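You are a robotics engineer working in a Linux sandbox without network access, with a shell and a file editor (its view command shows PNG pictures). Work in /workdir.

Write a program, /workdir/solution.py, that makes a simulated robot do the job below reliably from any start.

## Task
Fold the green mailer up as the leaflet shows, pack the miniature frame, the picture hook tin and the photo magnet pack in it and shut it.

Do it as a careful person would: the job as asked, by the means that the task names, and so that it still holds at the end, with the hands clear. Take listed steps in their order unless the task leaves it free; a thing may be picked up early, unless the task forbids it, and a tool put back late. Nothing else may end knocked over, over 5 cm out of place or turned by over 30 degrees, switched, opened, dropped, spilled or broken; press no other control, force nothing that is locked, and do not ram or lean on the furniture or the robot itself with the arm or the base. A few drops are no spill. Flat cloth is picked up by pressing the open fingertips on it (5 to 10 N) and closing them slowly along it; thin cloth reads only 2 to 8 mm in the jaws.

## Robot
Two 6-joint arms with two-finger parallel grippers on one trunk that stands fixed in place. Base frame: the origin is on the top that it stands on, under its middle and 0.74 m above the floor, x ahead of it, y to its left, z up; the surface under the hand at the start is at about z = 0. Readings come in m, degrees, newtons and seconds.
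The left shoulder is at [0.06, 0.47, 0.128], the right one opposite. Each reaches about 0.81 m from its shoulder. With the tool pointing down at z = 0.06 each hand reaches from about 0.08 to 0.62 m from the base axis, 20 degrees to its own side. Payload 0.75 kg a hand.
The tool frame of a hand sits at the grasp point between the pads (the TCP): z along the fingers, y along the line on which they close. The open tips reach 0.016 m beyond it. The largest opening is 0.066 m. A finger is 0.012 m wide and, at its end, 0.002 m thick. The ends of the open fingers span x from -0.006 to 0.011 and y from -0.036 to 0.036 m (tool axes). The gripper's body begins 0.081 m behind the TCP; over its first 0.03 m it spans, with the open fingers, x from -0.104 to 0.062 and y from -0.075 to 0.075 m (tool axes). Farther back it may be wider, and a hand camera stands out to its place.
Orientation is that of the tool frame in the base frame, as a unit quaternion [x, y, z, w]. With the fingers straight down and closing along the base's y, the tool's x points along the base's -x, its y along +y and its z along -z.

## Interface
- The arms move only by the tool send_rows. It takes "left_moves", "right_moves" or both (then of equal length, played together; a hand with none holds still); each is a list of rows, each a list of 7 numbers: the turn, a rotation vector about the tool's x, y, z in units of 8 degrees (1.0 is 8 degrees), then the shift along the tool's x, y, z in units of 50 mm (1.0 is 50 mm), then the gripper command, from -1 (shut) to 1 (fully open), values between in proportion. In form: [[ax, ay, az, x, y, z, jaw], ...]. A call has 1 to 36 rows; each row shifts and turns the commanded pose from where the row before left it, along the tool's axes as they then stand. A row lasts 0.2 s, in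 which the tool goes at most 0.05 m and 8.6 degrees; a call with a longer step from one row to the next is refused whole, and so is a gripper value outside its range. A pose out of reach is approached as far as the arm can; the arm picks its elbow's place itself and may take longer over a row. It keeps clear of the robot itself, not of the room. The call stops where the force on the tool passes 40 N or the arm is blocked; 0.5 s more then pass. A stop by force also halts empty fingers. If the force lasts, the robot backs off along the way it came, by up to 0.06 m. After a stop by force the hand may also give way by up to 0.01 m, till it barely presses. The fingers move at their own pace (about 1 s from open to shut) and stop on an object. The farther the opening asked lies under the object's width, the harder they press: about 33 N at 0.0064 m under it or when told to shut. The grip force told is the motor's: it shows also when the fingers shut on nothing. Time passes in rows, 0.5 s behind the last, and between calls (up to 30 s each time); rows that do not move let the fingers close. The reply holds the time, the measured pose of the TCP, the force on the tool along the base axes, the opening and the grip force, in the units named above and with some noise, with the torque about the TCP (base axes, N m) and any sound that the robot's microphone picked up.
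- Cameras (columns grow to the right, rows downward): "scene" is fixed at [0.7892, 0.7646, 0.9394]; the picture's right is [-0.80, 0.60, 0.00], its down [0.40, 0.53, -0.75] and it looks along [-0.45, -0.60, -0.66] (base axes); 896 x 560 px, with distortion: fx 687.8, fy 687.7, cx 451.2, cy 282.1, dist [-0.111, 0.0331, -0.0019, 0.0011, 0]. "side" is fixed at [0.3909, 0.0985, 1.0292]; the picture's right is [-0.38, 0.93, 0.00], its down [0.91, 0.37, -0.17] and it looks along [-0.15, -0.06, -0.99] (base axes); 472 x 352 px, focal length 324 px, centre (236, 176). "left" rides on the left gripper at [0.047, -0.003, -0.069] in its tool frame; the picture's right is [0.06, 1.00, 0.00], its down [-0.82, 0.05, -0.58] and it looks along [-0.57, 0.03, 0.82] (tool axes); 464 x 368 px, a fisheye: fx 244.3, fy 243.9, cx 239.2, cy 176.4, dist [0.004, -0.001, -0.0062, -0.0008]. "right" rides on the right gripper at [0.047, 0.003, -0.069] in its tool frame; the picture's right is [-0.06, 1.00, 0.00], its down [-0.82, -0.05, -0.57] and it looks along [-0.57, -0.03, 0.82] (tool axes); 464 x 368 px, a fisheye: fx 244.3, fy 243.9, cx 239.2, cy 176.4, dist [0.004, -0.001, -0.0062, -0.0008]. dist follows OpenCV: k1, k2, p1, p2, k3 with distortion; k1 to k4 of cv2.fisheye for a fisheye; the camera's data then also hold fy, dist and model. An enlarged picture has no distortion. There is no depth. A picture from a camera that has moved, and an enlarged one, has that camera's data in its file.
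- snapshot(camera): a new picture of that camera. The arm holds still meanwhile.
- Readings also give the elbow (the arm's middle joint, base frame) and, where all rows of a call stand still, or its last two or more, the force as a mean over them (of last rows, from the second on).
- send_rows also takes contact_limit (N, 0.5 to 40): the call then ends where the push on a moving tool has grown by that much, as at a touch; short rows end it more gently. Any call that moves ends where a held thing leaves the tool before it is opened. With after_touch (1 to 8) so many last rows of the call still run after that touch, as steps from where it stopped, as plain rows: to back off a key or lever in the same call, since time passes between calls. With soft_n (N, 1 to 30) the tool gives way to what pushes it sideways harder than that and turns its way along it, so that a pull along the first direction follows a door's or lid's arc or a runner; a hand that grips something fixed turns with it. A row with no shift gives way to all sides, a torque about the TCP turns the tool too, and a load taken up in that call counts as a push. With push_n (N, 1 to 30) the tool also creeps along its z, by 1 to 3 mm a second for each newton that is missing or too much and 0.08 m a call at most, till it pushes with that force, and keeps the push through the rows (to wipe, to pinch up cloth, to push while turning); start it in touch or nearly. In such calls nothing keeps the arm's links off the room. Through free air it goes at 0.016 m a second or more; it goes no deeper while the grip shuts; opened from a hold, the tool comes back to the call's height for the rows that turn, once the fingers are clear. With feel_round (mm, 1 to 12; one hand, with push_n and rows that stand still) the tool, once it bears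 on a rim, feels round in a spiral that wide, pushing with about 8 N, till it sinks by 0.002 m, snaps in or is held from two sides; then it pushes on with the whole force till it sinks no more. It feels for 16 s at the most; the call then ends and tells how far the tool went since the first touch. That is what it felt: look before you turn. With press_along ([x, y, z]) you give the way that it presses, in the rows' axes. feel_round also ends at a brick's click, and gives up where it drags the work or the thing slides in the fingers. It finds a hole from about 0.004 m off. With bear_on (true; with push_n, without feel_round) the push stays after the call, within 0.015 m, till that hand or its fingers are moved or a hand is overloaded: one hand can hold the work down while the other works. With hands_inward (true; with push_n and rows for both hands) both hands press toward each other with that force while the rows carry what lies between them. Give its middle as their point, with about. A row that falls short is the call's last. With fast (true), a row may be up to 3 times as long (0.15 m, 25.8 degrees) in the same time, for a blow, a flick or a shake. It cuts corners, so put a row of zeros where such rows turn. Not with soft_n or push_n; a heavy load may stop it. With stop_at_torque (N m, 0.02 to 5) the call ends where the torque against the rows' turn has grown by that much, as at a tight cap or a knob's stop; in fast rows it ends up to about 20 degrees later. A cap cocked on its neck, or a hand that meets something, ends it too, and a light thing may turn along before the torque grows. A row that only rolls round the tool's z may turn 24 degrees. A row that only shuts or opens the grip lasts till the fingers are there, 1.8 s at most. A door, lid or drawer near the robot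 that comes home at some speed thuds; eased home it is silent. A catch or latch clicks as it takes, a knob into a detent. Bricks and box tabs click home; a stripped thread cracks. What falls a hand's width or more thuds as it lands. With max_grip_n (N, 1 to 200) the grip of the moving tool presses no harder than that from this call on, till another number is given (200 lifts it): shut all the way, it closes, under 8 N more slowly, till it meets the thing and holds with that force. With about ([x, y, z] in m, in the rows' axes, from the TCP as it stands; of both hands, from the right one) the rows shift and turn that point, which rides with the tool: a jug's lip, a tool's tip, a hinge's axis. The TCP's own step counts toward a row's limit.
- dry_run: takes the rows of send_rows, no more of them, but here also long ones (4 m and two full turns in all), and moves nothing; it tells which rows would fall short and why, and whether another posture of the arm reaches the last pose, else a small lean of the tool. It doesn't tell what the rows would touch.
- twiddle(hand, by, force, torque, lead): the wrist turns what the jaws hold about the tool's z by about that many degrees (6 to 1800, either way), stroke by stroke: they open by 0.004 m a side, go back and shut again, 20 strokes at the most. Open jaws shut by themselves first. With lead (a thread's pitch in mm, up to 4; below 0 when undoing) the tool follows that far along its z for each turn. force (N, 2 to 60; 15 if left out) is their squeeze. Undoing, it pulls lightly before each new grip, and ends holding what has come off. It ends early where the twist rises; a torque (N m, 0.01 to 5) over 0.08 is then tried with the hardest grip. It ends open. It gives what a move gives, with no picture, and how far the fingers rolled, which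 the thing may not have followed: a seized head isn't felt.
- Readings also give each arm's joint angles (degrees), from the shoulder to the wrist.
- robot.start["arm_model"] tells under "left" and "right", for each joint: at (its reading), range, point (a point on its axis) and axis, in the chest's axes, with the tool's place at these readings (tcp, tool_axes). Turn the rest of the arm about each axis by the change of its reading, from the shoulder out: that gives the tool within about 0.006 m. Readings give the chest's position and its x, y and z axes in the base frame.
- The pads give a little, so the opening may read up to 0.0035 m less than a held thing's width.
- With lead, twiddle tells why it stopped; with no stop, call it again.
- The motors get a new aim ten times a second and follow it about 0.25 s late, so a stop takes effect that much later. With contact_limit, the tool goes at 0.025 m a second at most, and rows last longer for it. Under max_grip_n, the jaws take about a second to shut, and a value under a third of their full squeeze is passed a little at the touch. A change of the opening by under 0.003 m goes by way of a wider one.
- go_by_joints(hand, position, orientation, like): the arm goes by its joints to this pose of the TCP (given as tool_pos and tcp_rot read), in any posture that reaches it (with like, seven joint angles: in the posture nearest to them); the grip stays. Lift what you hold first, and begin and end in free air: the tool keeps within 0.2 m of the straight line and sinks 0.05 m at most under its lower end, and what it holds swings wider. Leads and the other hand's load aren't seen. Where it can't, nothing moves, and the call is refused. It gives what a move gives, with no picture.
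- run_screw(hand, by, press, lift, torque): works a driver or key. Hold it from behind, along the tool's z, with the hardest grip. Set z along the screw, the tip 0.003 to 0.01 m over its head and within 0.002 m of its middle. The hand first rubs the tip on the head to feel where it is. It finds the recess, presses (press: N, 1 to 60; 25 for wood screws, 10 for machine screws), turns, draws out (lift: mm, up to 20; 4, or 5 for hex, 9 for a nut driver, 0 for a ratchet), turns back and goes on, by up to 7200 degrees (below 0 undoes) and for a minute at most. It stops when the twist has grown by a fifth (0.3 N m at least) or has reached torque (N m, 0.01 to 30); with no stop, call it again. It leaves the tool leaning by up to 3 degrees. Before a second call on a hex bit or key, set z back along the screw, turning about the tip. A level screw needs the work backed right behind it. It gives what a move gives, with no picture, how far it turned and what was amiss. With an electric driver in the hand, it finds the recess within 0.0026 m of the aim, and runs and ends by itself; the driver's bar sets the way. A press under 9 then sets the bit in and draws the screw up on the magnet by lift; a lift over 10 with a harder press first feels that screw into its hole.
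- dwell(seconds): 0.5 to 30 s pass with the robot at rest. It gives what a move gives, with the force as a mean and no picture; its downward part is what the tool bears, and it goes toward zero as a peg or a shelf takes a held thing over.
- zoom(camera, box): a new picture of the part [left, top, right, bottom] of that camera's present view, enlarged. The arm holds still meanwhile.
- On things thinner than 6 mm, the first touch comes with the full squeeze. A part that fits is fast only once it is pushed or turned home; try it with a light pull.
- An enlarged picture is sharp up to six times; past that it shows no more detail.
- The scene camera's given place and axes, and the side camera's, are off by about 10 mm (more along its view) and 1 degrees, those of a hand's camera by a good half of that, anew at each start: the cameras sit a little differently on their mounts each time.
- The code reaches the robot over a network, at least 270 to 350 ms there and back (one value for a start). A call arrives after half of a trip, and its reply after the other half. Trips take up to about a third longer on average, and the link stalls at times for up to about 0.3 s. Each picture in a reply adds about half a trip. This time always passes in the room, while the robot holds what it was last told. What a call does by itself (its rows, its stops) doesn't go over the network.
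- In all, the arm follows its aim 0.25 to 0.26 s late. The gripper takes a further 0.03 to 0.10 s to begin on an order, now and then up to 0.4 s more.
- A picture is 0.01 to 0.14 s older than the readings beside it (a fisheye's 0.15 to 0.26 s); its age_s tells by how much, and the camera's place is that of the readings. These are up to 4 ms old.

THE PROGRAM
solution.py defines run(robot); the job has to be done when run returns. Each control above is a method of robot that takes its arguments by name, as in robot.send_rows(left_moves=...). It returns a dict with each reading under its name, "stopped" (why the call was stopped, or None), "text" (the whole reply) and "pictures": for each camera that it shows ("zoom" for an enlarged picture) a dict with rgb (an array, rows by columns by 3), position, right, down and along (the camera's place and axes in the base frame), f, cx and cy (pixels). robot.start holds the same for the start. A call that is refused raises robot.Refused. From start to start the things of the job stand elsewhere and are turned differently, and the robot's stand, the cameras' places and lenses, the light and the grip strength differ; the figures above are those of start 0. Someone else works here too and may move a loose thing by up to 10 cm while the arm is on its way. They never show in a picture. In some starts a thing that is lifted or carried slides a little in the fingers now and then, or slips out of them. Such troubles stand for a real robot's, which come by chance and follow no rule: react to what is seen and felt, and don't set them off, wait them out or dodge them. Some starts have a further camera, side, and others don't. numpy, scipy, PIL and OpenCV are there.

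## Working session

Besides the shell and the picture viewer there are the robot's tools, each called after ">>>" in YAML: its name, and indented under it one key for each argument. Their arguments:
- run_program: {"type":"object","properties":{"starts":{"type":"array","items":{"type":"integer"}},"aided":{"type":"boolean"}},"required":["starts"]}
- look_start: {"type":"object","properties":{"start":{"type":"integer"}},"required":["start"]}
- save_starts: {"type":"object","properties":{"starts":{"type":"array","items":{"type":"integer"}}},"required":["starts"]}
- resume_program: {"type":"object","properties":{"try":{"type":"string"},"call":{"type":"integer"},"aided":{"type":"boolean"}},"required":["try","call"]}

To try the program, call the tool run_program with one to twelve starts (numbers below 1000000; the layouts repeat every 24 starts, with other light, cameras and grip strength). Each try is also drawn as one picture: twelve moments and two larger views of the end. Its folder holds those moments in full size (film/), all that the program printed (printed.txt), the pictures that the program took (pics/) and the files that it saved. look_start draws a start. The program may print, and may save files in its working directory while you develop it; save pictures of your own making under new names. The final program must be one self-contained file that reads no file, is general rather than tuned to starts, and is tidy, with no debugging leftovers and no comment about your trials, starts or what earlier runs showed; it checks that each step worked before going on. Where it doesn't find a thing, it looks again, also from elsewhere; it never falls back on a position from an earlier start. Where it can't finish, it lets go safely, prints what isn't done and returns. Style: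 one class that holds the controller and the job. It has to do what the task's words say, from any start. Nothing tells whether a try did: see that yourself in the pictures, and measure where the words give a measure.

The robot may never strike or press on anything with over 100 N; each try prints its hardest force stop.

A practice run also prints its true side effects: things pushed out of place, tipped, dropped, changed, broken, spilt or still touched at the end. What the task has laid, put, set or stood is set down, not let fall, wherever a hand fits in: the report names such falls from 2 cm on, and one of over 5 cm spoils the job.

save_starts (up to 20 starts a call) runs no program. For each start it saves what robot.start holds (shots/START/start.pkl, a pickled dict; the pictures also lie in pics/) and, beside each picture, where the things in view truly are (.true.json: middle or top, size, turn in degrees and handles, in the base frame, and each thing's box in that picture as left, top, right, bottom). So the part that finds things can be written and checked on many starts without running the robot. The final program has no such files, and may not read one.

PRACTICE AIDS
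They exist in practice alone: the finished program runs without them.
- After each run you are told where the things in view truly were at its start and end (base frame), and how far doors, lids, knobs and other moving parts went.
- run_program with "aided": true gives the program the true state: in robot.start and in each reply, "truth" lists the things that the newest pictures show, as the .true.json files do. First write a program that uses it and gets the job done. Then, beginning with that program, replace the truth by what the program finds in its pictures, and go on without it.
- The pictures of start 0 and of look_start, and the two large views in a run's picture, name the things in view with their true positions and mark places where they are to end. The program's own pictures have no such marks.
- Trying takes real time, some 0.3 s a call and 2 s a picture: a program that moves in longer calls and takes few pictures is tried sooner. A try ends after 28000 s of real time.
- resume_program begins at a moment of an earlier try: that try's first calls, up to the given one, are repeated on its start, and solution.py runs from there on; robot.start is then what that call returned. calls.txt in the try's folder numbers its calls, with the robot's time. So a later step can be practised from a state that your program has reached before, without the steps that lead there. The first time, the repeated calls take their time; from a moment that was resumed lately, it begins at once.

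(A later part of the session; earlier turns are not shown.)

```bash
cd /workdir && sed -n 1,330p dev/src/d_job.py
```

```text
    # Getting to know the scene

    def find_blank(self):
        self.park(*HANDS)
        self.state[:] = 0
        for hand in HANDS:
            self.anchor(hand)
        whole = self.view_of('scene', self.call('snapshot', camera='scene')['pictures']['scene'])
        self.state[:3] = 230, 0, 0
        self.state[:3] = self.search(whole, self.state, 240, np.arange(-180, 180, 5))

    def survey(self):
        """Find the blank, calibrate arms and cameras on it, and measure how far ahead the table is free.

        A blank that faces the robot has the things on the right and the leaflet ahead; that job is done mirrored.
        """
        self.find_blank()
        if self.mirrored != (abs(self.state[2]) > 90):
            self.take_view(not self.mirrored)
            self.find_blank()
        middle = self.to_base((-70, 0, 0))
        views = []
        state = self.add_view(views, self.state, self.scene_view(middle, 400))
        for hand in HANDS:
            side = SIDE[hand]
            for x, y, z, tilt, toward, roll in TOUR:
                tip = np.array([x - 60 * self.mirrored, side * y + state[1] / 2 + 10 + 35 * side, z])
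                self.go({hand: Pose(tip, tool(tilt, side * toward, roll if side > 0 else 180 - roll), OPEN)})
                self.call('dwell', seconds=0.5)
                state = self.add_view(views, state, self.hand_view(hand))
                self.state = state[:STATE_SIZE].copy()
                self.anchor(hand)
            self.rise(hand, 170)
            self.park(hand)
        state = self.add_view(views, state, self.scene_view(middle, 400))
        names = [view['name'] for view in views]
        if names.count('scene') < 2 or min(map(names.count, HANDS)) < 6:
            raise RuntimeError('the blank was not seen well enough')
        self.state = self.calibrate(views, state, 0, (4, 2, 2)).state[:STATE_SIZE]
        self.table_edge = 420 if self.mirrored else self.find_table_edge(views)
        for hand in HANDS:
            self.anchor(hand)

    def is_at(self, goal):
        return (abs(goal - self.state[:3]) < [22, 22, 9]).all()

    def keep_at(self, goal):
        if not self.is_at(goal):
            self.let_go()
            self.slide(goal)

    def turn_round(self):
        """Turn the flat blank about its middle, stroke by stroke, till its front wall points away from the robot."""
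        middle = np.array([-40, 0, 0])
        pivot = self.to_base(middle)
        while abs(self.state[2]) > 45:
            yaw = self.state[2]
            turn = np.clip(-yaw, -65, 65)
            across = 72 * rz(90 - turn / 2 - yaw)[:, 0]
            self.slide(np.r_[(pivot - rz(yaw + turn) @ middle)[:2], yaw + turn],
                       ((middle + across)[:2], (middle - across)[:2]))

    def slide(self, goal, on_blank=((10, 82), (0, -110))):
        """Slide the mailer to an x, y and yaw under two fingertips."""
        self.look()
        yaw, height = self.state[2], 120
        if self.angle('back') < 30:
            spots = {'left': (on_blank[0], tool(20, 95 - yaw)), 'right': (on_blank[1], tool(10, -95 - yaw, 180))}
        else:
            spots = {'left': ((-15, 135), tool(35, 82)), 'right': ((-15, -135), tool(35, -82, 180))}

        def above(z):
            return {hand: self.pose((*spot, z), axes) for hand, (spot, axes) in spots.items()}

        self.go(above(height))
        self.look()
        self.fly(above(16))
        self.land(above(6), 6)
        for attempt in range(6):
            self.look()
            box = self.state[:3].copy()
            if (abs(goal - box) < [8, 8, 3.5]).all():
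                break
            beyond = np.clip((goal - box) * [0.05, 0.05, 0.25], -9, 9)
            stages = np.linspace(box, goal + beyond, int(abs(goal - box)[2] / 10) + 2)
            paths = {}
            for hand in spots:
                tips = [self.to_base(self.to_mailer(self.goal[hand].tip), stage) for stage in stages]
                paths[hand] = [Pose(end, self.goal[hand].axes, 0, 1.2 * unit(end - start) - 7 * UP)
                               for start, end in zip(tips, tips[1:])]
            self.move(paths, speed=90)
            self.state[:3] = goal
        self.fly({hand: [Pose(self.here(hand).tip + z * UP, self.goal[hand].axes) for z in (4, 30, height)]
                  for hand in spots})
        self.look()
        if not self.is_at(goal):
            raise RuntimeError('the mailer did not slide into place')

    # Lifting flat flaps

    def lift_flap(self, hand, creases, hinge, azimuth, edge, overhang=False):
        """Get the outer fingertip of the open hand under a flap and lift it. Returns the table's height as felt.

        `edge(slope, less)` gives the distance from the hinge and the height of a point short of the flap's end.
        Where the flap lies flat on the table, a first push and lift leaves its edge a little raised, and a second,
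        more slanted push goes under it.
        """
        outward, width = rz(azimuth)[:, 0], edge(0, 0)[0]
        press, table = 0, 0 if overhang else 2

        def at(x, z, tilt, push=0, press=0):
            return self.pose([*hinge, 0] + x * outward + z * UP, tool(tilt, azimuth), OPEN, 1,
                             -push * outward - press * UP)

        def fingertip():
            here = self.here(hand)
            point = self.to_mailer(here.tip + here.axes[:, 1] * OPEN / 2) - [*hinge, 0]
            return point @ outward, point[2]

        def push_in(tilt, push):
            nonlocal press, table
            self.move({hand: [at(width + 5, 18, tilt), at(width + 4, 10, tilt)]})
            self.land({hand: at(width + 4, table - 1, tilt)}, 3)
            start, table = fingertip()
            self.move({hand: [at(x, table, tilt, force, press) for x, force in
                              ((start, 0), (width, 2), (width, push), (width, push))]}, speed=20, steady=True)
            end, height = fingertip()
            if height > table + 1.6:
                press += 3
            elif end > width + 3 and start - end < 3:
                press -= 3
                self.move({hand: [at(width, table, tilt, push, press)] * 2}, steady=True)

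        def guesses(*slopes):
            shares = (1,) if len(creases) == 1 else (0.5, 0.25, 0.25)
            return {crease: [share * slope for slope in slopes] for crease, share in zip(creases, shares)}

        self.fly({hand: [at(width + 12, 110, 10), at(width + 12, 45, 10)]})
        for attempt in range(6):
            self.look(guesses(0, 12, 25) if attempt else None)
            slope = max(0, sum(map(self.angle, creases)))
            x, z = edge(slope, 0)
            low, depth = max(z - 12, -10 if overhang else table + 2), 0
            if z - low > 3:
                depth = 1 + 0.35 * (z - low)
                self.move({hand: [at(x + 12, z + 20, 22), at(x + 11, low, 22)]})
                self.move({hand: [at(x - depth + 1, low, 22, 2), at(x - depth, low, 22, 3)]}, speed=40, hold=1)
            else:
                push_in(8, 5)
                self.move({hand: at(width, table + 16, 8)}, speed=100, steady=True)
                push_in(20, 4.5)
            self.move({hand: [at(*edge(angle, max(less, depth)) + [0, table], tilt, push) for angle, less, tilt, push in
                              ((13, 0, 20, 4), (28, 1, 23, 3), (44, 5, 26, 2.5), (62, 13, 27, 2))
                              if angle > min(slope, 50)]}, speed=80)
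            self.look(guesses(62, 45, 20, 0))
            if sum(map(self.angle, creases)) > 35:
                return table
            self.fly({hand: [self.shifted(hand, 25 * outward), at(width + 12, 45, 10)]})
        raise RuntimeError(f'the {creases[0]} flap did not come up')

    @staticmethod
    def plain_edge(width):
        return lambda slope, less: (width - less) * np.array([cos(slope), sin(slope)])

    def behind_flap(self, hinge, azimuth, length, table=0):
        """Poses of the outer fingertip behind a lifted flap; `firm` allows for the spring of its crease."""
        outward = rz(azimuth)[:, 0]

        def at(angle, radius, tilt, jaw, firm=0):
            point = [*hinge, 1.5 + table] + arc(outward, radius, angle) + arc(outward, -2, angle + 90)
            force = arc(outward, firm * (0.42 * angle + 7) * length * 0.0135 / radius, angle + 90)
            return self.pose(point, tool(tilt, azimuth), jaw, 1, force)
        return at

    def crease_front(self):
        """Bend the front wall up once while the blank is flat, so that a finger can get behind it later."""
        self.turn_round()
        overhang = self.table_edge < 405
        self.slide(np.array([305 if overhang else min(295, self.table_edge - 155), -135, 4]))
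        holding = tool(35, 82)
        self.go({'left': self.pose((-15, 20, 110), holding), 'right': self.pose((135, -45, 110), tool(10, 0), OPEN)})
        self.press_down('left', (-15, 15), holding, over=30)
        table = self.lift_flap('right', ['front'], (56.5, -45), 0, self.plain_edge(71), overhang)
        at = self.behind_flap((56.5, -45), 0, 183, table)
        self.move({'right': sweep(at, [(70, 56, 25, 60, 1), (98, 56, 25, 50, 1), (40, 56, 25, 50, 0)], 15)
                   + [at(40, 85, 20, 50)]}, speed=120)
        self.rise('right', 110)
        self.rise('left', 110)
        self.look({'front': (50, 35, 10)})

    def crease_back_ear(self):
        """Bend one ear of the back wall half way up, as a handle for that wall."""
        self.keep_at(np.array([305, -135, 4]))
        holding = tool(24, -20, -90)
        self.go({'left': self.pose((-60, 160, 130), tool(15, 90), OPEN), 'right': self.pose((-85, -20, 130), holding)})
        self.press_down('right', (-95, -20), holding)
        table = self.lift_flap('left', ['back ear+'], (-97, 90), 90, self.plain_edge(53.8))
        at = self.behind_flap((-97, 90), 90, 66, table)
        self.move({'left': sweep(at, [(60, 40, 27, 66, 1), (88, 40, 25, 60, 1), (35, 40, 25, 60, 0)], 15)
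                   + [at(35, 70, 25, 60)]})
        self.rise('left', 110)
        self.rise('right', 110)
        self.look({'back ear+': (46, 30, 10)})

    # The front and back walls

    @staticmethod
    def wall_force(angle, radius, way):
        """The force that bends a wall this far; past 130 degrees its ears bear on the card and have to give."""
        torque = 2.5 * (0.42 * angle + 7) + np.interp(angle, [130, 140, 150, 165], [0, 250, 750, 1100])
        return arc((way, 0, 0), torque / radius, 90 + min(angle + 22, 180))

    def creep(self, hand, at, angle, height):
        """Lean on an overfolded wall till the fingertip has sunk to a height; only so will it stay upright."""
        for _ in range(10):
            force = self.call('dwell', seconds=2)[hand + '_force'][2]
            if self.here(hand).tip[2] <= height:
                break
            if force < 24:
                angle += min(4, (27 - force) / 2.5)
                self.move({hand: at(angle)}, speed=40)

    def raise_back(self):
        """Turn the back wall up by its ear, and press it well past upright with the other hand."""
        flat = self.angle('back') < 20
        if flat:
            self.fold_in('back ear+', self.crease_back_ear, 30)
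        self.keep_at(np.array([305, -135, 4]))
        holding = tool(12, -90, -90)
        self.go({'left': self.pose((-60, 300, 220), tool(25, 65), 30), 'right': self.pose((10, -200, 110), holding)})
        self.swing_wrist('left', self.pose((-60, 280, 200), tool(30, 60, 180), 30), True)
        self.press_down('right', (10 if self.table_edge > 350 else -5, -190), holding, 6)
        self.look()
        box = None

        def on_ear(wall, ear, twist=0, press=0, lead=0, jaw=0, back_off=0):
            axes, origin = folded({'back': wall, 'back ear+': ear})['back ear+']
            grip = ry(lead) @ axes @ rz(twist) @ tool(90, 90, 180)
            point = axes @ [-56.5 - np.interp(wall, [45, 128], [48, 43]), 106, 1.5] + origin
            return self.pose(point - back_off * grip[:, 2], grip, jaw, 0, -press * UP, box)

        turn = [(45, 35, 8, 1.5, 14), (88, 5, 22, 2, 10), (128, -20, 22, 4, 5), (150, -38, 17, 3, 0)]
        wall, ear = self.angle('back'), self.angle('back ear+')
        twist, pinched = np.interp(wall, [0, 45, 88], [-12, 8, 22]), 52 if flat else ear
        self.fly({'left': [on_ear(wall, ear + 2, twist, jaw=36, back_off=gap) for gap in (100, 50)]})
        self.look()
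        self.move({'left': [on_ear(wall, pinched - 4, twist, jaw=30, back_off=25), on_ear(wall, pinched, twist, jaw=16)]},
                  speed=80)
        self.move({'left': on_ear(wall, pinched, twist)}, hold=3)
        box = self.state[:3].copy()
        self.move({'left': sweep(on_ear, [(wall, pinched, twist, 0, 0), *(row for row in turn[:3] if row[0] > wall)])},
                  speed=70)
        self.look({'back': (122, 110, 0), 'lid': (0, 12), 'back ear+': (-15, 40)})
        if self.angle('back') < 95:
            raise RuntimeError('the back wall did not come up')
        roll = self.state[2] - 152

        def on_wall(angle, firm=1, gap=3):
            point = [-56.5, 10, 1.5] + arc((-1, 0, 0), 62, angle) + arc((-1, 0, 0), -gap, angle + 90)
            return self.pose(point, tool(25, -132, roll), force=firm * self.wall_force(angle, 62, -1))

        self.fly({'right': [self.shifted('right', 30 * UP), self.pose((-10, -230, 70), holding),
                            self.pose((-70, -200, 80), tool(15, -132, roll)),
                            self.pose((-55, 10, 80), tool(25, -132, roll)), on_wall(128, 0, 15)]})
        further = sweep(on_ear, turn[2:], 5)
        self.move({'left': further, 'right': [on_wall(a) for a in np.linspace(128, 152, len(further))]}, speed=40)
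        self.move({'left': on_ear(158, -45, 17, jaw=18)._replace(axes=further[-1].axes), 'right': on_wall(153)},
                  speed=40, hold=2)
        self.creep('right', on_wall, 153, 26)
        self.move({'left': [on_ear(150, -38, 17, jaw=18)] + [on_ear(150, -38, 17)] * 4, 'right': on_wall(152, 0.5)},
                  speed=50)
        self.move({'left': [on_ear(140, -34, 18, 2)] + [on_ear(128, -28, 22, 3)] * 3,
                   'right': [on_wall(143, 0.2), on_wall(128, 0, 15), self.pose((-60, -60, 90), tool(25, -132, roll)),
                             self.pose((-60, -220, 110), tool(10, -120, -120))]}, speed=120)
        self.move({'left': sweep(on_ear, [(128, -28, 22, 3), (95, -25, 22, 0)], 15)}, speed=100)
        self.move({'left': [on_ear(95, -25, 22, jaw=30)] * 4 + [on_ear(95, -25, 22, jaw=30, back_off=70)]}, speed=100)
        self.expect({'back': 90, 'back ear+': -25, 'back ear-': -30})
        self.move({'left': self.pose((-60, 290, 190), tool(40, 70, 180)),
                   'right': self.pose((60, -200, 130), tool(10, -45, -45))})
        self.swing_wrist('left', self.pose((-20, 280, 200), tool(25, 90)), False)
        self.look({'back': (90, 80, 100, 60), 'lid': (0, 10, -10), 'back ear+': (-25,), 'back ear-': (-30,)})
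        self.expect({'wing+': 0.1, 'wing-': 0.1})

    def raise_front(self):
        """Push the front wall over from behind, so far past upright that it springs back to just short of that."""
        holding = tool(35, 82)
        if self.angle('front') < 60 or not self.is_at(self.station(1)):
            self.slide(self.station(1))
        self.go({'right': self.pose((130, -60, 120), tool(10, 0), 60)})
        self.fly({'right': self.pose((130, 20, 100), tool(10, 0), 60)})
        self.press_down('left', (-28, 120), holding, over=40)
        self.look()
        behind = self.behind_flap((56.5, 30), 0, 183)

        def at(angle, radius=60, tilt=24, jaw=34, firm=1):
            force = rz(self.state[2]) @ self.wall_force(angle, radius, 1)
            return behind(angle, radius, tilt, jaw)._replace(force=firm * force)

        start = max(30, self.angle('front') - 14)
        turn = [row for row in ((60, 56, 20, 60, 1), (90, 56, 24, 50, 1), (120, 58, 24, 40, 1)) if row[0] > start]
        self.move({'right': [at(start, 90, 12, 60, 0)] + sweep(at, [(start, 58, 15, 60, 0), *turn])}, speed=100)
        self.move({'right': sweep(at, [turn[-1], (135, 58, 24, 36, 1), (147, 60, 24, 34, 1)])}, speed=50)
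        self.move({'right': at(self.overfold)}, speed=5)
        self.call('dwell', seconds=3)
        self.move({'right': sweep(at, [(147, 60, 24, 34, 0.5), (140, 56, 24, 36, 0.2), (85, 55, 24, 50, 0),
                                       (70, 55, 24, 50, 0), (70, 90, 12, 50, 0)], 15)})
        self.expect({'front': 87, 'front ear+': -12, 'front ear-': -12})
        self.rise('right', 120)
        self.rise('left', 130)
        self.look({'front': (87, 76, 100, 50), 'front ear+': (-12, -30), 'front ear-': (-12, -30)})
        self.overfold += np.clip(88 - self.angle('front'), 0, 5)

    # The sides

    def fold_ear(self, side, way):
        """Fold in an ear of the front (way 1) or back (way -1) wall: sweep it round, then squeeze it to the wall."""
        hand, wall = HAND_AT[side], 'front' if way > 0 else 'back'
        ear = f'{wall} ear{SUFFIX[side]}'
        lean = np.tan(np.radians(90 - self.angle(wall)))

        def at(inward, outward, z, jaw=OPEN, firm=0, leaning=1):
            tilt = np.interp(z, [16, 30], [50, 55]) if way > 0 else np.interp(outward, [-16, 24], [73, 56])
            point = (way * (56.5 - inward + leaning * lean * z), side * (90 + outward), z)
            force = firm * unit([-way * outward, -side * inward, 0])
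            return self.pose(point, tool(tilt, 90 * side, 90), jaw, -way * side, force)

        if not self.is_at(self.station(side)):
            raise RuntimeError('the box was pushed out of place')
        self.fly({hand: [at(30, 130, 100), at(12, 90, 40)]})
        if self.angle(ear) < 15:
```

```bash
cd /workdir && sed -n 331,800p dev/src/d_job.py
```

```text
            self.fly({hand: at(12, 60, 24)})
            self.move({hand: [at(12, 22, 18), at(36, 28, 16), at(52, 34, 16, 48, 0.3), at(66, 34, 18, 40, 0.5),
                              at(74, 27, 23, 36, 0.5)]}, speed=80)
            self.fly({hand: [at(50, 45, 24), at(44, 68, 28)]})
        self.fly({hand: at(-24, 67, 26)})
        self.move({hand: [at(-25, 38, 18), at(-5, 38, 17), at(12, 34, 17, firm=0.3), at(26, 25, 21, firm=0.6)]},
                  speed=80)
        if self.trailing(hand) > 12:
            self.fly({hand: [at(-20, 35, 24), at(-24, 75, 34), at(12, 90, 60)]}, speed=80)
            self.look({ear: (15, 40, -10)})
            return
        self.move({hand: [at(34, 12, 28, firm=0.8), at(37, -2, 35, firm=1), at(36, -16, 41, firm=1),
                          at(32, -27, 44, firm=1)]}, speed=80)
        self.move({hand: [at(20, -27, 44, 40, 0, 0.6), at(8, -27, 44, 16, 0, 0.3),
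                          at(1.5 - 1.5 * way, -27, 44, 0, 0, 0)]}, speed=40, hold=2)
        squeezed = self.opening(hand) > TWO_LAYERS
        self.fly({hand: [at(23, -27, 44, 20, 0, 0), *(at(43, y, 44, 40, 0, 0) for y in (-27, -27, -3, 45)),
                         at(43, 90, 60, OPEN, 0, 0)]}, speed=100)
        self.check_fold(ear, squeezed, wall)

    def check_fold(self, flap, squeezed, parent):
        """A flap that the jaws have felt against its parent stands square to it; any other has to be looked for."""
        guesses = {parent: (self.angle(parent),)}
        if squeezed:
            self.expect({flap: 90})
        else:
            guesses[flap] = (10, 45, 90, -30)
        self.look(guesses)

    def station(self, side):
        """Where the box stands while a side is made; it stays at the second place to be packed and shut."""
        return np.array([277 - 20 * self.mirrored, -118, 0] if side > 0 else [min(280, self.table_edge - 65), 5, 0])

    def hold_for(self, side):
        """Bring the box to a side's station and have the other hand hold it.

        The right hand stands on the base, where it also keeps the lid from leaning in; the left one pinches the
        finished side.
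        """
        if side > 0:
            self.keep_at(self.station(side))
            if not self.holder:
                holding = tool(15, -60, 180)
                self.go({'right': self.pose((20, -60, 140), holding)})
                self.fly({'right': self.pose((15, -46, 40), holding)})
                self.press_down('right', (-9, -46), holding, over=25)
        else:
            if not self.holder:
                self.clamp('left', (14, 90), tool(0, 90), 30, 22)
            self.carry()

    def clamp(self, hand, spot, axes, jaw, height, ahead=0):
        """Hold the box by a wall; coming down `ahead` of it keeps the hand from brushing the flap of the lid."""
        def at(z, jaw, ahead=0):
            return self.pose((spot[0] + ahead, spot[1], z), axes, jaw)

        self.go({hand: at(115, jaw, ahead)})
        self.look()
        self.fly({hand: at(84, jaw, ahead)})
        self.fly({hand: at(84, jaw)})
        self.move({hand: at(height, jaw)}, speed=100)
        self.insist(hand, [at(height, 0)], hold=3, steady=True)
        self.move({hand: at(height, 0)._replace(force=-6 * UP)}, steady=True)
        self.hold_on(hand, 6)

    def fold_ears(self, side):
        hand = HAND_AT[side]
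        self.hold_for(side)
        self.swing_wrist(hand, self.pose((70, 200 * side, 150), tool(55, 90 * side, 90), OPEN), True)
        self.look()
        for way, wall in ((1, 'front'), (-1, 'back')):
            self.fold_in(f'{wall} ear{SUFFIX[side]}', lambda: self.fold_ear(side, way))
        self.move({hand: self.pose((0, 230 * side, 170), tool(40, 90 * side, 90), OPEN)})
        self.swing_wrist(hand, self.pose((0, 230 * side, 150), tool(10, 90 * side, 90 - 90 * side), OPEN), False)

    @staticmethod
    def side_point(angle, along, share=0.51, most=90):
        """Y and Z of a point along a side's inner wall when that points an angle above the outward level."""
        outer = min(most, share * angle)
        parts = ((71.1, outer), (6.9, (outer + angle) / 2), (along, angle))
        return [93.2, 1.5] + sum(length * np.array([cos(slope), sin(slope)]) for length, slope in parts)

    def side_pose(self, side, y, z, tilt, jaw=OPEN, finger=1, press=0):
        """The hand astride a side, with its outer (finger 1) or inner (finger -1) fingertip at a Y and Z."""
        return self.pose((14, side * y, z), tool(tilt, 90 * side, 90 - 90 * side), jaw, finger * side, -press * UP)

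    def crease_side(self, side):
        """Get a finger under a flat side and bend it well up, so that it stays raised."""
        hand, sign, at = HAND_AT[side], SUFFIX[side], partial(self.side_pose, side)
        if side > 0 or self.angle('outer-') > 10:
            self.lift_flap(hand, [name + sign for name in ('outer', 'top', 'inner')], (8, 93.2 * side), 90 * side,
                           lambda slope, less: self.side_point(slope, 71.3 - less) - [93.2, 0])
        else:
            self.look()
            self.fly({hand: [at(252, 110, 20), at(252, 30, 30), at(252, 9, 30)]})
            holder = other, held = self.holder
            tipping, pivot = rotation(10 * side * rz(self.state[2])[:, 0]), self.to_base((0, -95 * side, 0))
            tipped = Pose(pivot + tipping @ (held.tip - pivot), tipping @ held.axes, 0, -2 * UP)
            self.move({other: tipped}, spin=12, steady=True)
            self.move({hand: at(232, 9, 30)}, speed=60)
            self.move({hand: [at(*self.side_point(angle, 64), 30) for angle in (14, 26)], other: [tipped, held]},
                      speed=80, spin=12, steady=True)
            self.holder = holder
            self.move({hand: [at(*self.side_point(45, 60), 27), at(*self.side_point(70, 56), 27)]}, speed=100)
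        self.move({hand: [at(*self.side_point(angle, 50), 27) for angle in range(85, 135, 15)]}, speed=100)
        self.fly({hand: [at(*self.side_point(100, 50), 27), at(*self.side_point(70, 50), 27), at(200, 130, 27),
                         at(225, 140, 27, finger=-1)]})
        self.look({'outer' + sign: (35, 20, 0), 'top' + sign: (12,), 'inner' + sign: (12,)})

    def roll_side(self, side):
        """Raise a side, roll its inner wall down over the ears, and press its tabs into the slots."""
        hand, sign, at = HAND_AT[side], SUFFIX[side], partial(self.side_pose, side)

        def over(angle, along, tilt):
            return at(*self.side_point(angle, along, 0.7, 84) + [3 * sin(angle), -3 * cos(angle)], tilt, finger=-1)

        self.hold_for(side)
        if self.angle('top' + sign) < 35:
            self.fold_in('outer' + sign, lambda: self.crease_side(side), 20)
            self.move({hand: [at(220, 80, 30, finger=-1)] + [over(angle, 56, 30) for angle in range(45, 140, 15)]},
                      speed=100)
            self.move({hand: [over(150, 56, 28), over(165, 55, 25), over(180, 54, 22)]}, speed=50)
        else:
            self.go({hand: at(200, 130, 40)})
            self.look()
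            self.fly({hand: at(170, 50, 52)})
            self.move({hand: [at(135, 52, 46), at(104, 54, 32), over(180, 54, 22)]}, speed=50)
        self.expect({'outer' + sign: 47, 'top' + sign: 52, 'inner' + sign: 30})
        self.move({hand: [over(195, 54, 19), over(210, 54, 16)]}, speed=40)
        self.insist(hand, [at(97, z, tilt, jaw, press=2) for z, tilt, jaw in
                           ((28, 12, 52), (20, 10, 44), (17, 8, 36), (17, 6, 30))], speed=30)
        if self.here(hand).tip[2] > 40:
            raise RuntimeError('the inner wall of a side did not go down')
        self.move({hand: at(97, 17, 4, 26, press=1)})
        heard = self.insist(hand, [at(90, 17, 2, 0)], hold=6)
        for jaw, z, press in ((7, 11, 10), (8, 8, 10), (9, 5, 10), (10, 5, 12)):
            if 'click' in heard:
                break
            heard = self.move({hand: at(90, z, 2, jaw, 0, press)}, hold=5)[1]
        if 'click' not in heard:
            raise RuntimeError('the tabs of a side did not click home')
        z = self.here(hand).tip[2]
        self.move({hand: at(90, z, -3, 9, 0, 3)}, steady=True)
        self.insist(hand, [at(90, z, -3, 0, 0, 3)], hold=2, steady=True)
        self.expect({'outer' + sign: 90, 'top' + sign: 82, 'inner' + sign: 98, 'front ear' + sign: 90,
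                     'back ear' + sign: 90}, for_good=True)
        self.let_go()
        self.hold_on(hand, 3)

    def let_go(self):
        """Take the holding hand off the mailer, to its own side."""
        if self.holder:
            hand = self.holder[0]
            point = self.to_mailer(self.goal[hand].tip)
            jaw = 26 if point[2] > 20 or abs(point[1]) > 70 else 0
            axes = rz(-self.state[2]) @ self.goal[hand].axes
            self.move({hand: self.shifted(hand, 0 * UP, jaw)}, hold=2, steady=True)
            self.fly({hand: self.shifted(hand, (88 - point[2]) * UP)})
            clear = self.shifted(hand, (34, 0, 0) if point[0] > 45 else (0, 0, 20))
            self.fly({hand: [clear, clear, self.pose((max(30, point[0] + 34), 220 * SIDE[hand], 150), axes, jaw)]})

    def carry(self):
        """Draw the box to its second station by the wall that is held, unless it is there."""
        self.look()
        box, goal, hand = self.state[:3].copy(), self.station(-1), self.holder[0]
        if not self.is_at(goal):
            here = self.here(hand)
            self.move({hand: [Pose(self.to_base(self.to_mailer(here.tip), stage), rz(stage[2] - box[2]) @ here.axes, 0,
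                                   -3 * UP) for stage in np.linspace(box, goal, 4)[1:]]}, speed=100)
            self.state[:3] = goal
            self.hold_on(hand, 7)
            self.look()
        if not self.is_at(goal):
            raise RuntimeError('the box did not follow the hand')

    def clamp_front(self, hand):
        if not self.holder or self.holder[0] != hand:
            self.let_go()
            self.clamp(hand, (56.5, 50 * SIDE[hand]), tool(0, 0, 90 - 90 * SIDE[hand]), 24, 38, 34)

    def free_box(self):
        """Leave the box standing free at its second station."""
        self.let_go()
        self.look()
        if not self.is_at(self.station(-1)):
            self.clamp_front('left' if self.to_base((56.5, 0, 0))[1] > 0 else 'right')
            self.carry()
            self.let_go()

    # Packing

    def grasps(self, name, place):
        """Tool axes that straddle a thing's width, best first: away from the shoulder and clear of the box."""
        away = bearing(place[:2] - [60, 470])
        length, width, _ = THINGS[name]
        turns = wrap(place[2] - away + np.array([0, 180])) if length > width else range(-150, 151, 30)

        def worth(axes):
            poses = [Pose(np.r_[place[:2], z], axes) for z in (10, 110)]
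            joints = np.array([inverse('left', pose.tip, axes) for pose in poses]) - self.offsets('left')
            spare = min((joints - JOINT_LOW).min(), (JOINT_HIGH - joints).min())
            return min(15, self.clearance(poses[0])) - 20 * max(0, 4 - spare) - 99 * (np.ptp(joints[:, 5]) > 90)

        leans = ((12, 0), (20, 0), (12, -6), (12, 6), (20, -6), (20, 6), (12, -12), (12, 12), (30, 0))
        return sorted((tool(tilt, away + turn + skew, -90) for turn in sorted(turns, key=abs) for tilt, skew in leans),
                      key=lambda axes: -round(worth(axes) / 5))

    def go_round(self, pose):
        """Take the left hand to a pose by a way that passes the lid at a distance."""
        ends = [self.goal['left'], pose]
        if min(self.to_mailer(end.tip)[0] for end in ends) < 0:
            for end in ends:
                x, y, z = self.to_mailer(end.tip)
                if y < 215:
                    self.go({'left': end._replace(tip=self.to_base((x, 235, z)))})
        self.go({'left': pose})

    def locate(self, name):
        """Bring the left hand over a thing and return its place, looking from elsewhere if it isn't seen."""
        middle = np.array([190., 340, 0])
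        place = self.find_thing(self.scene_view(middle, 330), name, middle, 270, 2)
        for lookout in (*LOOKOUTS, None):
            for _ in range(3):
                if place is None:
                    break
                self.go_round(Pose(np.r_[place[:2], 110], self.grasps(name, place)[0], OPEN))
                over, place = place, self.find_thing(self.hand_view('left'), name, place, 110, 1)
                if place is not None and np.linalg.norm((place - over)[:2]) < 15:
                    return place
            if lookout:
                self.go_round(Pose(np.array(lookout[:3]), tool(10, lookout[3], -90), OPEN))
                place = self.find_thing(self.hand_view('left'), name, middle, 270, 2)
        raise RuntimeError(f'the {name} was not found')

    def holds(self, name):
        return THINGS[name][1] - 8 < self.opening('left') < OPEN - 3

    def pack(self, name):
        """Take a thing from where it lies and set it down in the box; if that fails, it is put back."""
        self.free_box()
        self.park('right')
        if name in self.brought and self.lies_in_box(name):
            return
        place = self.locate(name)

        def at(z, jaw):
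            return Pose(np.r_[place[:2], z], axes, jaw)

        for axes in self.grasps(name, place)[:12]:
            if self.can_follow('left', [at(110, OPEN), at(4, OPEN)]):
                break
        else:
            raise RuntimeError(f'the {name} lies out of reach')
        self.go({'left': at(110, OPEN)})
        self.fly({'left': at(45, OPEN)})
        place = self.find_thing(self.hand_view('left'), name, place, 14, 1)
        if place is None:
            raise RuntimeError(f'the {name} is no longer under the hand')
        self.fly({'left': at(32, OPEN)}, speed=80)
        if self.move({'left': at(10, OPEN)}, speed=80)[0] or self.here('left').tip[2] > 16:
            raise RuntimeError(f'the fingers did not get round the {name}')
        self.move({'left': at(10, 0)}, hold=2)
        try:
            self.fly({'left': at(105, 0)})
            self.stow(name, min(20, np.degrees(np.arccos(-axes[2, 2]))))
        except RuntimeError:
            if self.holds(name):
                self.rise('left', 110)
                self.go_round(at(105, 0))
                self.move({'left': [at(10, 0), at(10, OPEN)]}, speed=80, hold=2)
            raise

    def stow(self, name, tilt):
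        """Set the held thing down in the middle of the box, on those that are already there."""
        height = 7 + THING_HEIGHT * list(THINGS).index(name)

        def at(x, y, z, jaw=0):
            return self.pose((x, y, z), tool(tilt, 0, -90), jaw)

        def check_hold():
            if not self.holds(name):
                raise RuntimeError(f'the {name} is not in the fingers')

        check_hold()
        self.go_round(at(25, 150, 105))
        self.look()
        check_hold()
        self.brought.add(name)
        self.fly({'left': [at(15, 0, 100), at(-6, 0, 85)]})
        check_hold()
        self.move({'left': at(-7, 0, height + 9)}, speed=120)
        self.move({'left': at(-7, 0, height)}, speed=40, hold=1)
        check_hold()
        if self.here('left').tip[2] > height + 14:
            raise RuntimeError(f'the {name} did not go down into the box')
        self.move({'left': at(-7, 0, height, OPEN)}, hold=1)
        self.fly({'left': [at(-5, 0, 90, OPEN), at(15, 0, 125, OPEN)]})
        if not self.lies_in_box(name):
            raise RuntimeError(f'the {name} is not seen in the box')

    def lies_in_box(self, name):
        top = 3 + THING_HEIGHT * (1 + list(THINGS).index(name))
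        self.go_round(self.pose((15, 0, 125), tool(12, 0, -90), OPEN))
        seen = self.find_thing(self.hand_view('left'), name, self.to_base((0, 0, 0)), 60, 1, top)
        self.fly({'left': self.pose((30, 150, 130), tool(12, 0, -90), OPEN)})
        return seen is not None

    # The lid

    def crease_tuck(self):
        """Pinch the flap at the lid's end and turn it over."""
        self.free_box()
        self.go({'left': self.pose((30, 230, 170), tool(10, 90), 40)})
        self.clamp_front('right')
        self.look({'lid': (0, 10)})
        lid = self.lid_slope()

        def at(angle, lead=0, jaw=0, y=65):
            axes, origin = folded({'back': 90, 'lid': lid, 'tuck': angle})['tuck']
            return self.pose(axes @ [-256, y, 1.5] + origin, ry(lead) @ axes @ tool(90, 90, 180), jaw)

        start = self.angle('tuck')
        self.go({'left': self.pose((0, 200, 200), tool(30, 90), 40)})
        self.swing_wrist('left', at(start, 0, 40, 130), True)
        self.fly({'left': at(start, 0, 40, 100)})
        self.move({'left': at(start, 0, 40)}, speed=100)
        self.insist('left', [at(start)], hold=3)
        self.move({'left': sweep(at, [(start, 0), (60, 8), (114, 22)])})
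        self.move({'left': sweep(at, [(114, 22), (60, 0)])})
        self.move({'left': at(60, 0, 40)}, hold=1)
        self.fly({'left': at(60, 0, 40, 170)})
        self.swing_wrist('left', self.pose((0, 260, 200), tool(30, 90), OPEN), False)
        self.look({'tuck': (55, 40, 70, 0), 'lid': (self.angle('lid'),)})

    def fold_wing(self, side):
        """Fold in a wing of the lid, as the ears were.

        Its lower edge would catch on the side, so it is first turned over that in a pinch, with the lid leaning back.
        """
        hand, wing, sideways = HAND_AT[side], 'wing' + SUFFIX[side], tool(73, 90 * side, 90)
        self.clamp_front(HAND_AT[-side])
        self.carry()
        lid = np.clip(self.lid_slope(), -3, 3)

        def at(inward, outward, jaw=OPEN):
            return self.pose((inward - 56.5, side * (82 + outward), 130), sideways, jaw, side)

        def pinch(angle, lean, jaw=0, radius=45):
            axes, origin = folded({'back': 90, 'lid': lean, wing: angle})[wing]
            return self.pose(axes @ [-185, side * (82 + radius), 1.5] + origin, axes @ ry(-90) @ sideways, jaw)

        self.go({hand: self.pose((0, 200 * side, 170), tool(30, 90 * side, 90 - 90 * side), OPEN)})
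        self.swing_wrist(hand, at(30, 130), True)
        if self.angle(wing) < 20:
            self.fly({hand: pinch(0, lid, 50, 85)})
            self.move({hand: pinch(0, lid, 50)}, speed=100)
            self.insist(hand, [pinch(0, lid)], hold=3)
            self.move({hand: sweep(pinch, [(0, lid), (6, -14), (30, -16), (55, -8)])}, speed=60)
            self.move({hand: [pinch(25, 0), pinch(25, 0, 40)]}, hold=1)
            self.fly({hand: pinch(20, 0, 40, 95)})
        self.fly({hand: [at(20, 85), at(-16, 72)]})
        self.move({hand: [at(*spot) for spot in ((-18, 42), (5, 42), (22, 38), (36, 28), (43, 13), (44, -3), (39, -18),
                                                 (32, -30))]}, speed=80)
        self.move({hand: [at(20, -30, 40), at(8, -30, 16), at(2, -30, 0)]}, speed=40, hold=2)
        squeezed = self.opening(hand) > TWO_LAYERS
        self.move({hand: [at(23, -30, 24), at(45, -30, 50), *(at(45, y, 54) for y in (-30, -3, 55)), at(45, 110)]},
                  speed=100)
        self.swing_wrist(hand, self.pose((30, 230 * side, 170), tool(10, 90 * side, 90 - 90 * side), OPEN), False)
        self.check_fold(wing, squeezed, 'lid')

    def fold_wings(self):
        for side, sign in SUFFIX.items():
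            self.fold_in('wing' + sign, lambda: self.fold_wing(side))
        self.let_go()
        self.park(*HANDS)

    @staticmethod
    def lid_point(lid, along, tuck=0, beyond=0):
        """A point on the outside of the lid, or one some way along its flap."""
        flap = ry(lid + tuck) @ [-1.5, 0, beyond] if beyond else ry(lid) @ [-1.5, 0, 0]
        return [-56.5, -15, 72.3] + ry(lid) @ [0, 0, along] + flap

    def lid_slope(self):
        return self.angle('back') + self.angle('lid') - 90

    def astride(self, lid, tuck, beyond=48):
        """The open hand across the ridge of lid and flap: one fingertip behind the lid, one before the flap."""
        front = self.lid_point(lid, LID, tuck, beyond)
        down_lid = min(45, np.sqrt(63 ** 2 - (beyond * sin(tuck)) ** 2) - beyond * cos(tuck))
        span = front - self.lid_point(lid, LID - down_lid)
        across, width = ry(max(80, bearing(span[::-2]))) @ UP, np.linalg.norm(span)
        fingers = rotation(20 * across) @ np.cross([0, 1, 0], across)
        axes = np.c_[np.cross(fingers, across), -across, fingers]
        return self.pose(front - width / 2 * across, axes, min(OPEN, width))

    def push_lid_back(self):
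        """Stand a half shut lid up again by pushing on the end of its flap."""
        lid, tuck = self.lid_slope(), self.angle('tuck')

        def at(angle, beyond=58, up=-22):
            return self.pose(self.lid_point(angle, LID, tuck, beyond) + up * UP, rx(20) @ tool(0, 0, 180))

        self.go({'right': at(lid, 90, 40)})
        self.move({'right': [at(lid, 90)] + sweep(at, [(lid,), (-4,)]) + [at(10, 100)]}, speed=80)
        self.fly({'right': at(10, 100, 40)})
        self.look({'lid': (8, 25, lid), 'tuck': (tuck,)})

    def lead_tuck_in(self):
        """Bring the lid down with its flap pinched toward it, so that the flap passes inside the front wall.

        The spring of the flap holds the lid shut, so it is bent no farther than it has to be.
        """
        if self.lid_slope() > 25:
            self.push_lid_back()
        lid, tuck = self.lid_slope(), self.angle('tuck')
        tip, axes = self.astride(lid, tuck, 38)[:2]
        self.go({'right': Pose(tip - 60 * axes[:, 2], axes, OPEN)})
        self.fly({'right': Pose(tip - 20 * axes[:, 2], axes, OPEN)})
        trail, backing = np.zeros(3), self.here('left').tip
        stages = [(lid, tuck, 38), (lid + 4, tuck + 10, 38), (25, 72, 44), (38, 82, 48), (42, 95, 48), (45, 105, 48),
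                  (49, 110, 48), (57, 111, 48), (63, 109, 48)]
        stages = [(max(angle, min(lid, 45)), bend, beyond) for angle, bend, beyond in stages]
        for first, last in ((0, 2), (2, 4), (4, 5), (5, 6), (6, 8)):
            poses = sweep(self.astride, stages[first:last + 1], 3)
            self.insist('right', [pose._replace(tip=pose.tip + trail) for pose in poses], speed=50, spin=20)
            if self.trailing('right') > 24:
                raise RuntimeError('the flap of the lid slipped from under the finger')
            if last == 4:
                self.look({'lid': (42,), 'tuck': (95,)})
            else:
                self.state[0] += min(0, (self.here('left').tip - backing)[0])
            backing = self.here('left').tip
            trail = np.clip(trail + 0.7 * (self.astride(*stages[last]).tip - self.here('right').tip), -14, 14)

    def lid_gap(self):
        """How much higher the lid's outline is near the front than near the hinge, as seen level from the side."""
        view = self.hand_view('right')
        camera, heights = self.camera(view, self.state), np.arange(50, 150, 0.5)
        tops = []
        for x in (30, -35):
            points = [[self.to_base((x + aside, -83, z)) for aside in (-4, 0, 4)] for z in heights]
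            green = sample(view['card'], self.project(view, camera, np.array(points))[0]).mean(1) > 0.6
            tops.append(heights[np.convolve(green, np.ones(8))[:len(green)] > 7].max(initial=0))
        self.tops = tops  #DEV
        if abs(tops[1] - 75) > 15:
            return np.inf
        return abs(tops[0] - tops[1])

    def shut(self):
        """Shut the lid against a fingertip behind the box, and see from the side that it stays down."""
        if self.angle('lid') < 25:
            self.free_box()
        backing = tool(55, 135)
        self.go({'left': self.pose((-100, 150, 110), backing)})
        self.look()
        self.fly({'left': [self.pose((-90, 10, 62), backing), self.pose((-72, -5, 58), backing)]})
        self.move({'left': self.pose((-58, -10, 58), backing)}, speed=40)
        self.look({'lid': (self.angle('lid'),), 'tuck': (self.angle('tuck'),)})

        def on_lid(lid, tilt, press=0, jaw=OPEN):
            return self.pose(self.lid_point(lid, 64), ry(tilt) @ rx(20) @ tool(0, 0, 180), jaw, 1, -press * UP)

        if self.angle('lid') < 58 or self.angle('lid') + self.angle('tuck') < 140:
            self.lead_tuck_in()
        else:
            self.go({'right': on_lid(64, 15)._replace(tip=on_lid(64, 15).tip + 60 * UP)})
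        self.insist('right', [on_lid(74, 15, 0, 54)], speed=50, spin=20)
        self.insist('right', [on_lid(80, 5), on_lid(86, 0), on_lid(92, 0, 3)], speed=50, spin=20)
        self.call('dwell', seconds=8)
        self.move({'right': on_lid(76, 0)}, speed=6)
```

```bash
cd /workdir && sed -n 325,340p dev/src/a_head.py; sed -n 1,125p dev/src/b_see.py
```

```text
            'red': ramp(-greenness, 0.1, 0.2) * ramp((red - 2 * green + blue) / (red + green + 20), 0.06, 0.15),
            'blue': ramp(-warmth, 0.1, 0.2) * ramp(blue - green, 0, 10),
            'white': ramp(-warmth, -0.25, 0) * ramp(red, 50, 90) * ramp(-greenness, -0.1, -0.04),
            'tint': green - red,
            'light': np.log(red + green + 20)}


def sample(image, pixels):
    """An image's values at an array of pixel positions, zero outside it."""
    return cv2.remap(image, np.float32(np.clip(pixels - 0.5, -9, 9999)), None, cv2.INTER_LINEAR)


class MailerPacker:
    """The controller of the two arms, the sight, and the job."""

    def __init__(self, robot):
        self.robot = robot
        self.state = np.zeros(STATE_SIZE)
        self.locked = []
        self.table_edge = None
        self.holder = None
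        self.overfold = 152
        self.brought = set()
        self.mounts, self.goal, self.sent, self.aimed, self.way = {}, {}, {}, {}, {}
        self.mirrored = self.reading = self.scene = None
        self.take_view(False)

    def take_view(self, mirrored):
        """From now on see the room and the robot as they are, or else in a mirror, with left for right."""
        self.mirrored = mirrored
        self.reading = mirror(self.robot.start) if mirrored else self.robot.start
        pictures = self.reading['pictures']
        self.scene = pictures['scene']
        for hand in HANDS:
            tip, axes = self.read(hand)
            place, sight = self.placed(pictures[hand])
            self.mounts[hand] = (axes.T @ (place - tip), axes.T @ sight)
        self.call('dwell', seconds=0.5)
        for hand in HANDS:
            self.goal[hand] = Pose(*self.read(hand), OPEN)
            self.anchor(hand)

    # Pictures

    @staticmethod
    def placed(picture):
        return 1000 * np.array(picture['position']), np.array([picture[k] for k in ('right', 'down', 'along')]).T

    def view_of(self, name, picture):
        """A picture without distortion, sorted into colours, with what places its camera."""
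        rgb, focal, centre = picture['rgb'], picture['f'], np.array([picture['cx'], picture['cy']])
        if picture.get('model'):
            lens = np.array([[focal, 0, centre[0] - 0.5], [0, picture['fy'], centre[1] - 0.5], [0, 0, 1]])
            fisheye = picture['model'] == 'fisheye'
            size = (660, 480) if fisheye else rgb.shape[1::-1]
            centre = np.array(size) / 2
            plain = np.array([[focal, 0, centre[0] - 0.5], [0, focal, centre[1] - 0.5], [0, 0, 1]])
            make_maps = (cv2.fisheye if fisheye else cv2).initUndistortRectifyMap
            maps = make_maps(lens, np.array(picture['dist']), np.eye(3), plain, size, cv2.CV_32FC1)
            rgb = cv2.remap(rgb, *maps, cv2.INTER_CUBIC)
        view = {'name': name, 'focal': focal, 'centre': centre, 'size': np.array(rgb.shape[1::-1]), **colours(rgb)}
        view['rgb'] = rgb  #DEV
        if name in HANDS:
            view['joints'] = self.read_joints(name)
        self.mask_robot(view)
        return view

    def mask_robot(self, view):
        """The robot mirrors the table's colour here and there, so nothing counts as wood where it stands."""
        camera = self.camera(view, self.state)
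        parts = [block((-50, 50), (-50, 50), (0, 80))]
        for hand in HANDS:
            tip, axes, points, _ = forward(hand, self.joints(hand))
            gap = self.opening(hand) / 2
            finger = np.vstack([block((-9, 9), (gap - 4, gap + 6), (3, 3)),
                                block((-30, 30), (gap, gap + 30), (-65, -65))])
            parts += [part @ axes.T + tip for part in (finger, finger * [1, -1, 1], *HAND_BODY)]
            parts.append(np.vstack([point + block(*[(-28, 28)] * 3) for point in points[2:4]]))
        for part in parts:
            pixels, depths = self.project(view, camera, part)
            if depths.min() > 5:
                for colour in ('wood', 'white'):
                    cv2.fillConvexPoly(view[colour], cv2.convexHull(np.int32(pixels)), 0)

    def hand_view(self, hand):
        return self.view_of(hand, self.call('snapshot', camera=hand)['pictures'][hand])

    def scene_view(self, middle, radius):
        """The scene camera's enlarged view of a ball."""
        place, axes = self.placed(self.scene)
        offset = (middle - place) @ axes
        pixel = self.scene['f'] * offset[:2] / offset[2] + [self.scene['cx'], self.scene['cy']]
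        half = self.scene['f'] * radius / offset[2] * np.array([1.3, 0.85])
        size = np.array(self.scene['rgb'].shape[1::-1])
        box = [*np.clip(pixel - half, 0, size - 40), *np.clip(pixel + half, 40, size)]
        if self.mirrored:
            box[0], box[2] = size[0] - box[2], size[0] - box[0]
        reply = self.call('zoom', camera='scene', box=[int(edge) for edge in box])
        return self.view_of('scene', reply['pictures']['zoom'])

    def camera(self, view, state, slack=np.zeros(6)):
        """Where a view's camera truly is, and its twists for each of its errors and for the view's own slack."""
        errors = state[ERRORS[view['name']]]
        if view['name'] in HANDS:
            tip, carrier, points, lines = forward(view['name'], view['joints'] + errors[:6])
            twists = [turning(points, lines)]
            place, axes = self.mounts[view['name']]
        else:
            tip, carrier, twists = np.zeros(3), np.eye(3), []
            place, axes = self.placed(self.scene)
        place = tip + carrier @ (place + errors[-6:-3]) + slack[:3]
        axes = rotation(slack[3:]) @ carrier @ rotation(errors[-3:]) @ axes
        for ways in (carrier.T, np.eye(3)):
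            twists += [shifting(ways), turning(place, ways)]
        return Camera(place, axes, np.vstack(twists))

    @staticmethod
    def project(view, camera, points):
        """Pixels and depths of points."""
        offsets = (points - camera.place) @ camera.axes
        depths = np.maximum(offsets[..., 2], 1)
        return view['focal'] * offsets[..., :2] / depths[..., None] + view['centre'], depths

    def overhead(self, view, camera, image, middle, half, cell, height=0):
        """An image of a view laid onto a level square: rows run along y, columns along x."""
        steps = np.arange(-half, half + cell / 2, cell)
        x, y = np.meshgrid(middle[0] + steps, middle[1] + steps)
        return sample(image, self.project(view, camera, np.dstack([x, y, np.full_like(x, height)]))[0])

    # The model of the card

    def visible_edges(self, view, camera, state):
        """The edge points where the view should show green card end: their panels, and places in the blank."""
        panels = fold(state)
        axes, origins = panels[0][EDGE_PANELS], panels[1][EDGE_PANELS]
        sight = unit(np.einsum('nji,nj->ni', axes, camera.place - origins) - EDGE_POINTS)
        flat = EDGE_POINTS + 1.5 * np.sign(sight[:, 2:]) * UP
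```

```bash
cd /workdir && sed -n 800,880p dev/src/d_job.py; cat dev/ed.py; cat dev/mk2.py; cat dev/relook.py
```

```text
        self.move({'right': on_lid(76, 0)}, speed=6)
        self.fly({'right': [self.shifted('right', 75 * UP), self.shifted('right', (0, -150, 85))],
                  'left': [self.shifted('left', (-20, 20, 10)), self.shifted('left', (-30, 150, 70))]})
        self.park('left')
        self.go({'right': self.pose((0, -200, 130), tool(30, -90, 90), OPEN)})
        self.look({'lid': (90, 75, 50), 'tuck': (88, 95, 58)})
        self.fly({'right': self.pose((0, -190, 26), tool(30, -90, 90), OPEN)})
        self.call('dwell', seconds=10)
        gap = self.lid_gap()
        self.fly({'right': self.pose((0, -210, 130), tool(30, -90, 90), OPEN)})
        self.park('right')
        if gap > 4.5:
            self.look({'lid': (80, 65, 50), 'tuck': (95, 58)})
            raise RuntimeError('the lid did not stay shut')

    # The whole job

    def fold_in(self, crease, action, angle=70):
        """Work on a crease till it is seen to stay at an angle or more, three times at most."""
        for _ in range(3):
            if self.angle(crease) < angle:
                action()
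        if self.angle(crease) < angle:
            raise RuntimeError(f'the {crease} crease did not stay folded')

    def clear_hands(self):
        """Let go, draw each hand back along its fingers, and take it away to its own side."""
        self.holder = None
        for hand in HANDS:
            self.goal[hand] = self.here(hand)._replace(jaw=min(OPEN, self.opening(hand) + 14))
            with suppress(RuntimeError):
                self.move({hand: self.goal[hand]}, hold=2, steady=True)
        for hand in HANDS:
            here, side = self.goal[hand], SIDE[hand]
            x, y, z = here.tip - 80 * here.axes[:, 2] * (here.tip[2] < 160)
            for spot in (x, y, z), (x, side * max(side * y, side * self.state[1] + 230), max(z, 190)):
                with suppress(RuntimeError):
                    self.fly({hand: here._replace(tip=np.array(spot))}, speed=120)
            with suppress(RuntimeError):
                self.park(hand)

    def attempt(self, step, tries=4):
        """Do a step; when it goes wrong, clear the hands, see how things stand, and begin it again."""
        for number in range(tries):
            try:
                if number and self.table_edge:
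                    self.look()
                return step()
            except (RuntimeError, ValueError, cv2.error) as trouble:
                self.trouble = trouble  #DEV
                self.clear_hands()
                if number == tries - 1:
                    raise RuntimeError(trouble) from trouble

    def steps(self):
        return [('finding the mailer', self.survey),
                ('creasing the front wall', lambda: self.fold_in('front', self.crease_front, 30)),
                ('raising the back wall', lambda: self.fold_in('back', self.raise_back, 84)),
                ('raising the front wall', lambda: self.fold_in('front', self.raise_front, 84)),
                ('folding in the left ears', lambda: self.fold_ears(1)),
                ('rolling the left side', lambda: self.roll_side(1)),
                ('folding in the right ears', lambda: self.fold_ears(-1)),
                ('rolling the right side', lambda: self.roll_side(-1)),
                *((f'packing the {name}', lambda name=name: self.pack(name)) for name in THINGS),
                ('bending the flap of the lid', lambda: self.fold_in('tuck', self.crease_tuck, 40)),
                ('folding in the wings', self.fold_wings),
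                ('shutting the lid', self.shut)]

    def work(self):
        steps = self.steps()
        for index, (_, step) in enumerate(steps):
            try:
                self.attempt(step)
            except RuntimeError as trouble:
                print(f'Stopped, because {trouble}. Not done: {", ".join(name for name, _ in steps[index:])}.')
                return
        print('The mailer is folded up, packed and shut.')
A,B,C,D,E=[f'/workdir/dev/src/{x}.py' for x in('a_head','b_see','c_move','d_job','e_run')]
def sub(f,a,b,n=1):
    s=open(f).read(); assert s.count(a)==n,(f,a,s.count(a)); open(f,'w').write(s.replace(a,b))
def between(f,a,b,new):
    s=open(f).read(); assert s.count(a)==1,(a,s.count(a)); i=s.index(a); j=s.index(b,i+1) if b else len(s); open(f,'w').write(s[:i]+new+s[j:])
"mk2.py first last [runprefix]: dev build;  mk2.py final"
import sys,pickle,glob,base64
src=''.join(open(f).read() for f in sorted(glob.glob('/workdir/dev/src/*.py')))
if sys.argv[1]=='final':
    open('/workdir/solution.py','w').write(''.join(l for l in src.splitlines(True) if '#DEV' not in l)); sys.exit()
first,last=int(sys.argv[1]),int(sys.argv[2]); st='STATES={}\n'
if first:
    S={}
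    for d in sum((glob.glob(f'/workdir/runs/{p}*') for p in sys.argv[3:]),[]):
        n,b=pickle.load(open(d+'/marks.pkl','rb'))[first]; print(d.split('/')[-1],'call',n); st=f'STATE_={base64.b64encode(b)!r}\n'
dev=open('/workdir/dev/devrun.py').read()
open('/workdir/solution.py','w').write(src+f'NSRC={src.count(chr(10))}; FIRST_={first}; LAST={last}; SAVE=1\n'+dev+open('/workdir/dev/extra.py').read()+st+('STATE=base64.b64decode(STATE_)\n' if first else 'STATE=None\n'))
"relook.py pkl...: replay saved looks; env P=1 draws /tmp/m.jpg"
import os,sys,pickle,glob,time
exec(compile(''.join(open(f).read() for f in sorted(glob.glob('/workdir/dev/src/*.py'))),'sol','exec'))
exec(open('/workdir/dev/draw.py').read())
AB=lambda n:n.replace('front ear','fe').replace('back ear','be').replace('front','F').replace('back','B').replace('outer','o').replace('inner','i').replace('top','t').replace('wing','w')
def load(f):
    d=pickle.load(open(f,'rb')); s=MailerPacker.__new__(MailerPacker); s.state=d['x0'][:49].copy(); s.mounts=d['mounts']; s.locked=d.get('locked',[]); s.table_edge=d.get('edge') or 470; s.scene=d['scene']; V=[]
    for v in d['views']:
        rgb=cv2.imdecode(v['jpg'],1)[...,::-1]; v={**v,**colours(rgb),'rgb':rgb}; s.reading=v['reading']; s.mask_robot(v); V.append(v)
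    return s,V,d
def pics(s,V,x): return [overlay(s,v,x,x[49+6*i:55+6*i]) for i,v in enumerate(V)]
if __name__=='__main__':
  ims=[]
  for f in sys.argv[1:]:
    s,V,d=load(f)
    if 'guesses' not in d: continue
    if os.environ.get('NR'): V=[v for v in V if v['name']!='right']
    if os.environ.get('G'): d['guesses']=eval(os.environ['G'])
    t=time.time(); b=s.track(V,d['guesses']); x=b.state
    print(f.split('runs/')[-1],d['where'],''.join(v['name'][0] for v in V),f'{b.hits}/{b.misses}/{b.stray}',(x[:3]-d['box']).round(1),' '.join(f"{AB(n)}:{x[i]:.0f}({d['ta'].get(n,0):.0f})" for n,i in CREASE.items() if n in d['guesses'] or abs(x[i]-d['ta'].get(n,0))>5),f'{time.time()-t:.1f}s')
    if os.environ.get('P'): p=pics(s,V,x); ims+=p+[p[0]*0]*(3-len(p))
  if ims: montage(ims,3,'/tmp/m.jpg')
```

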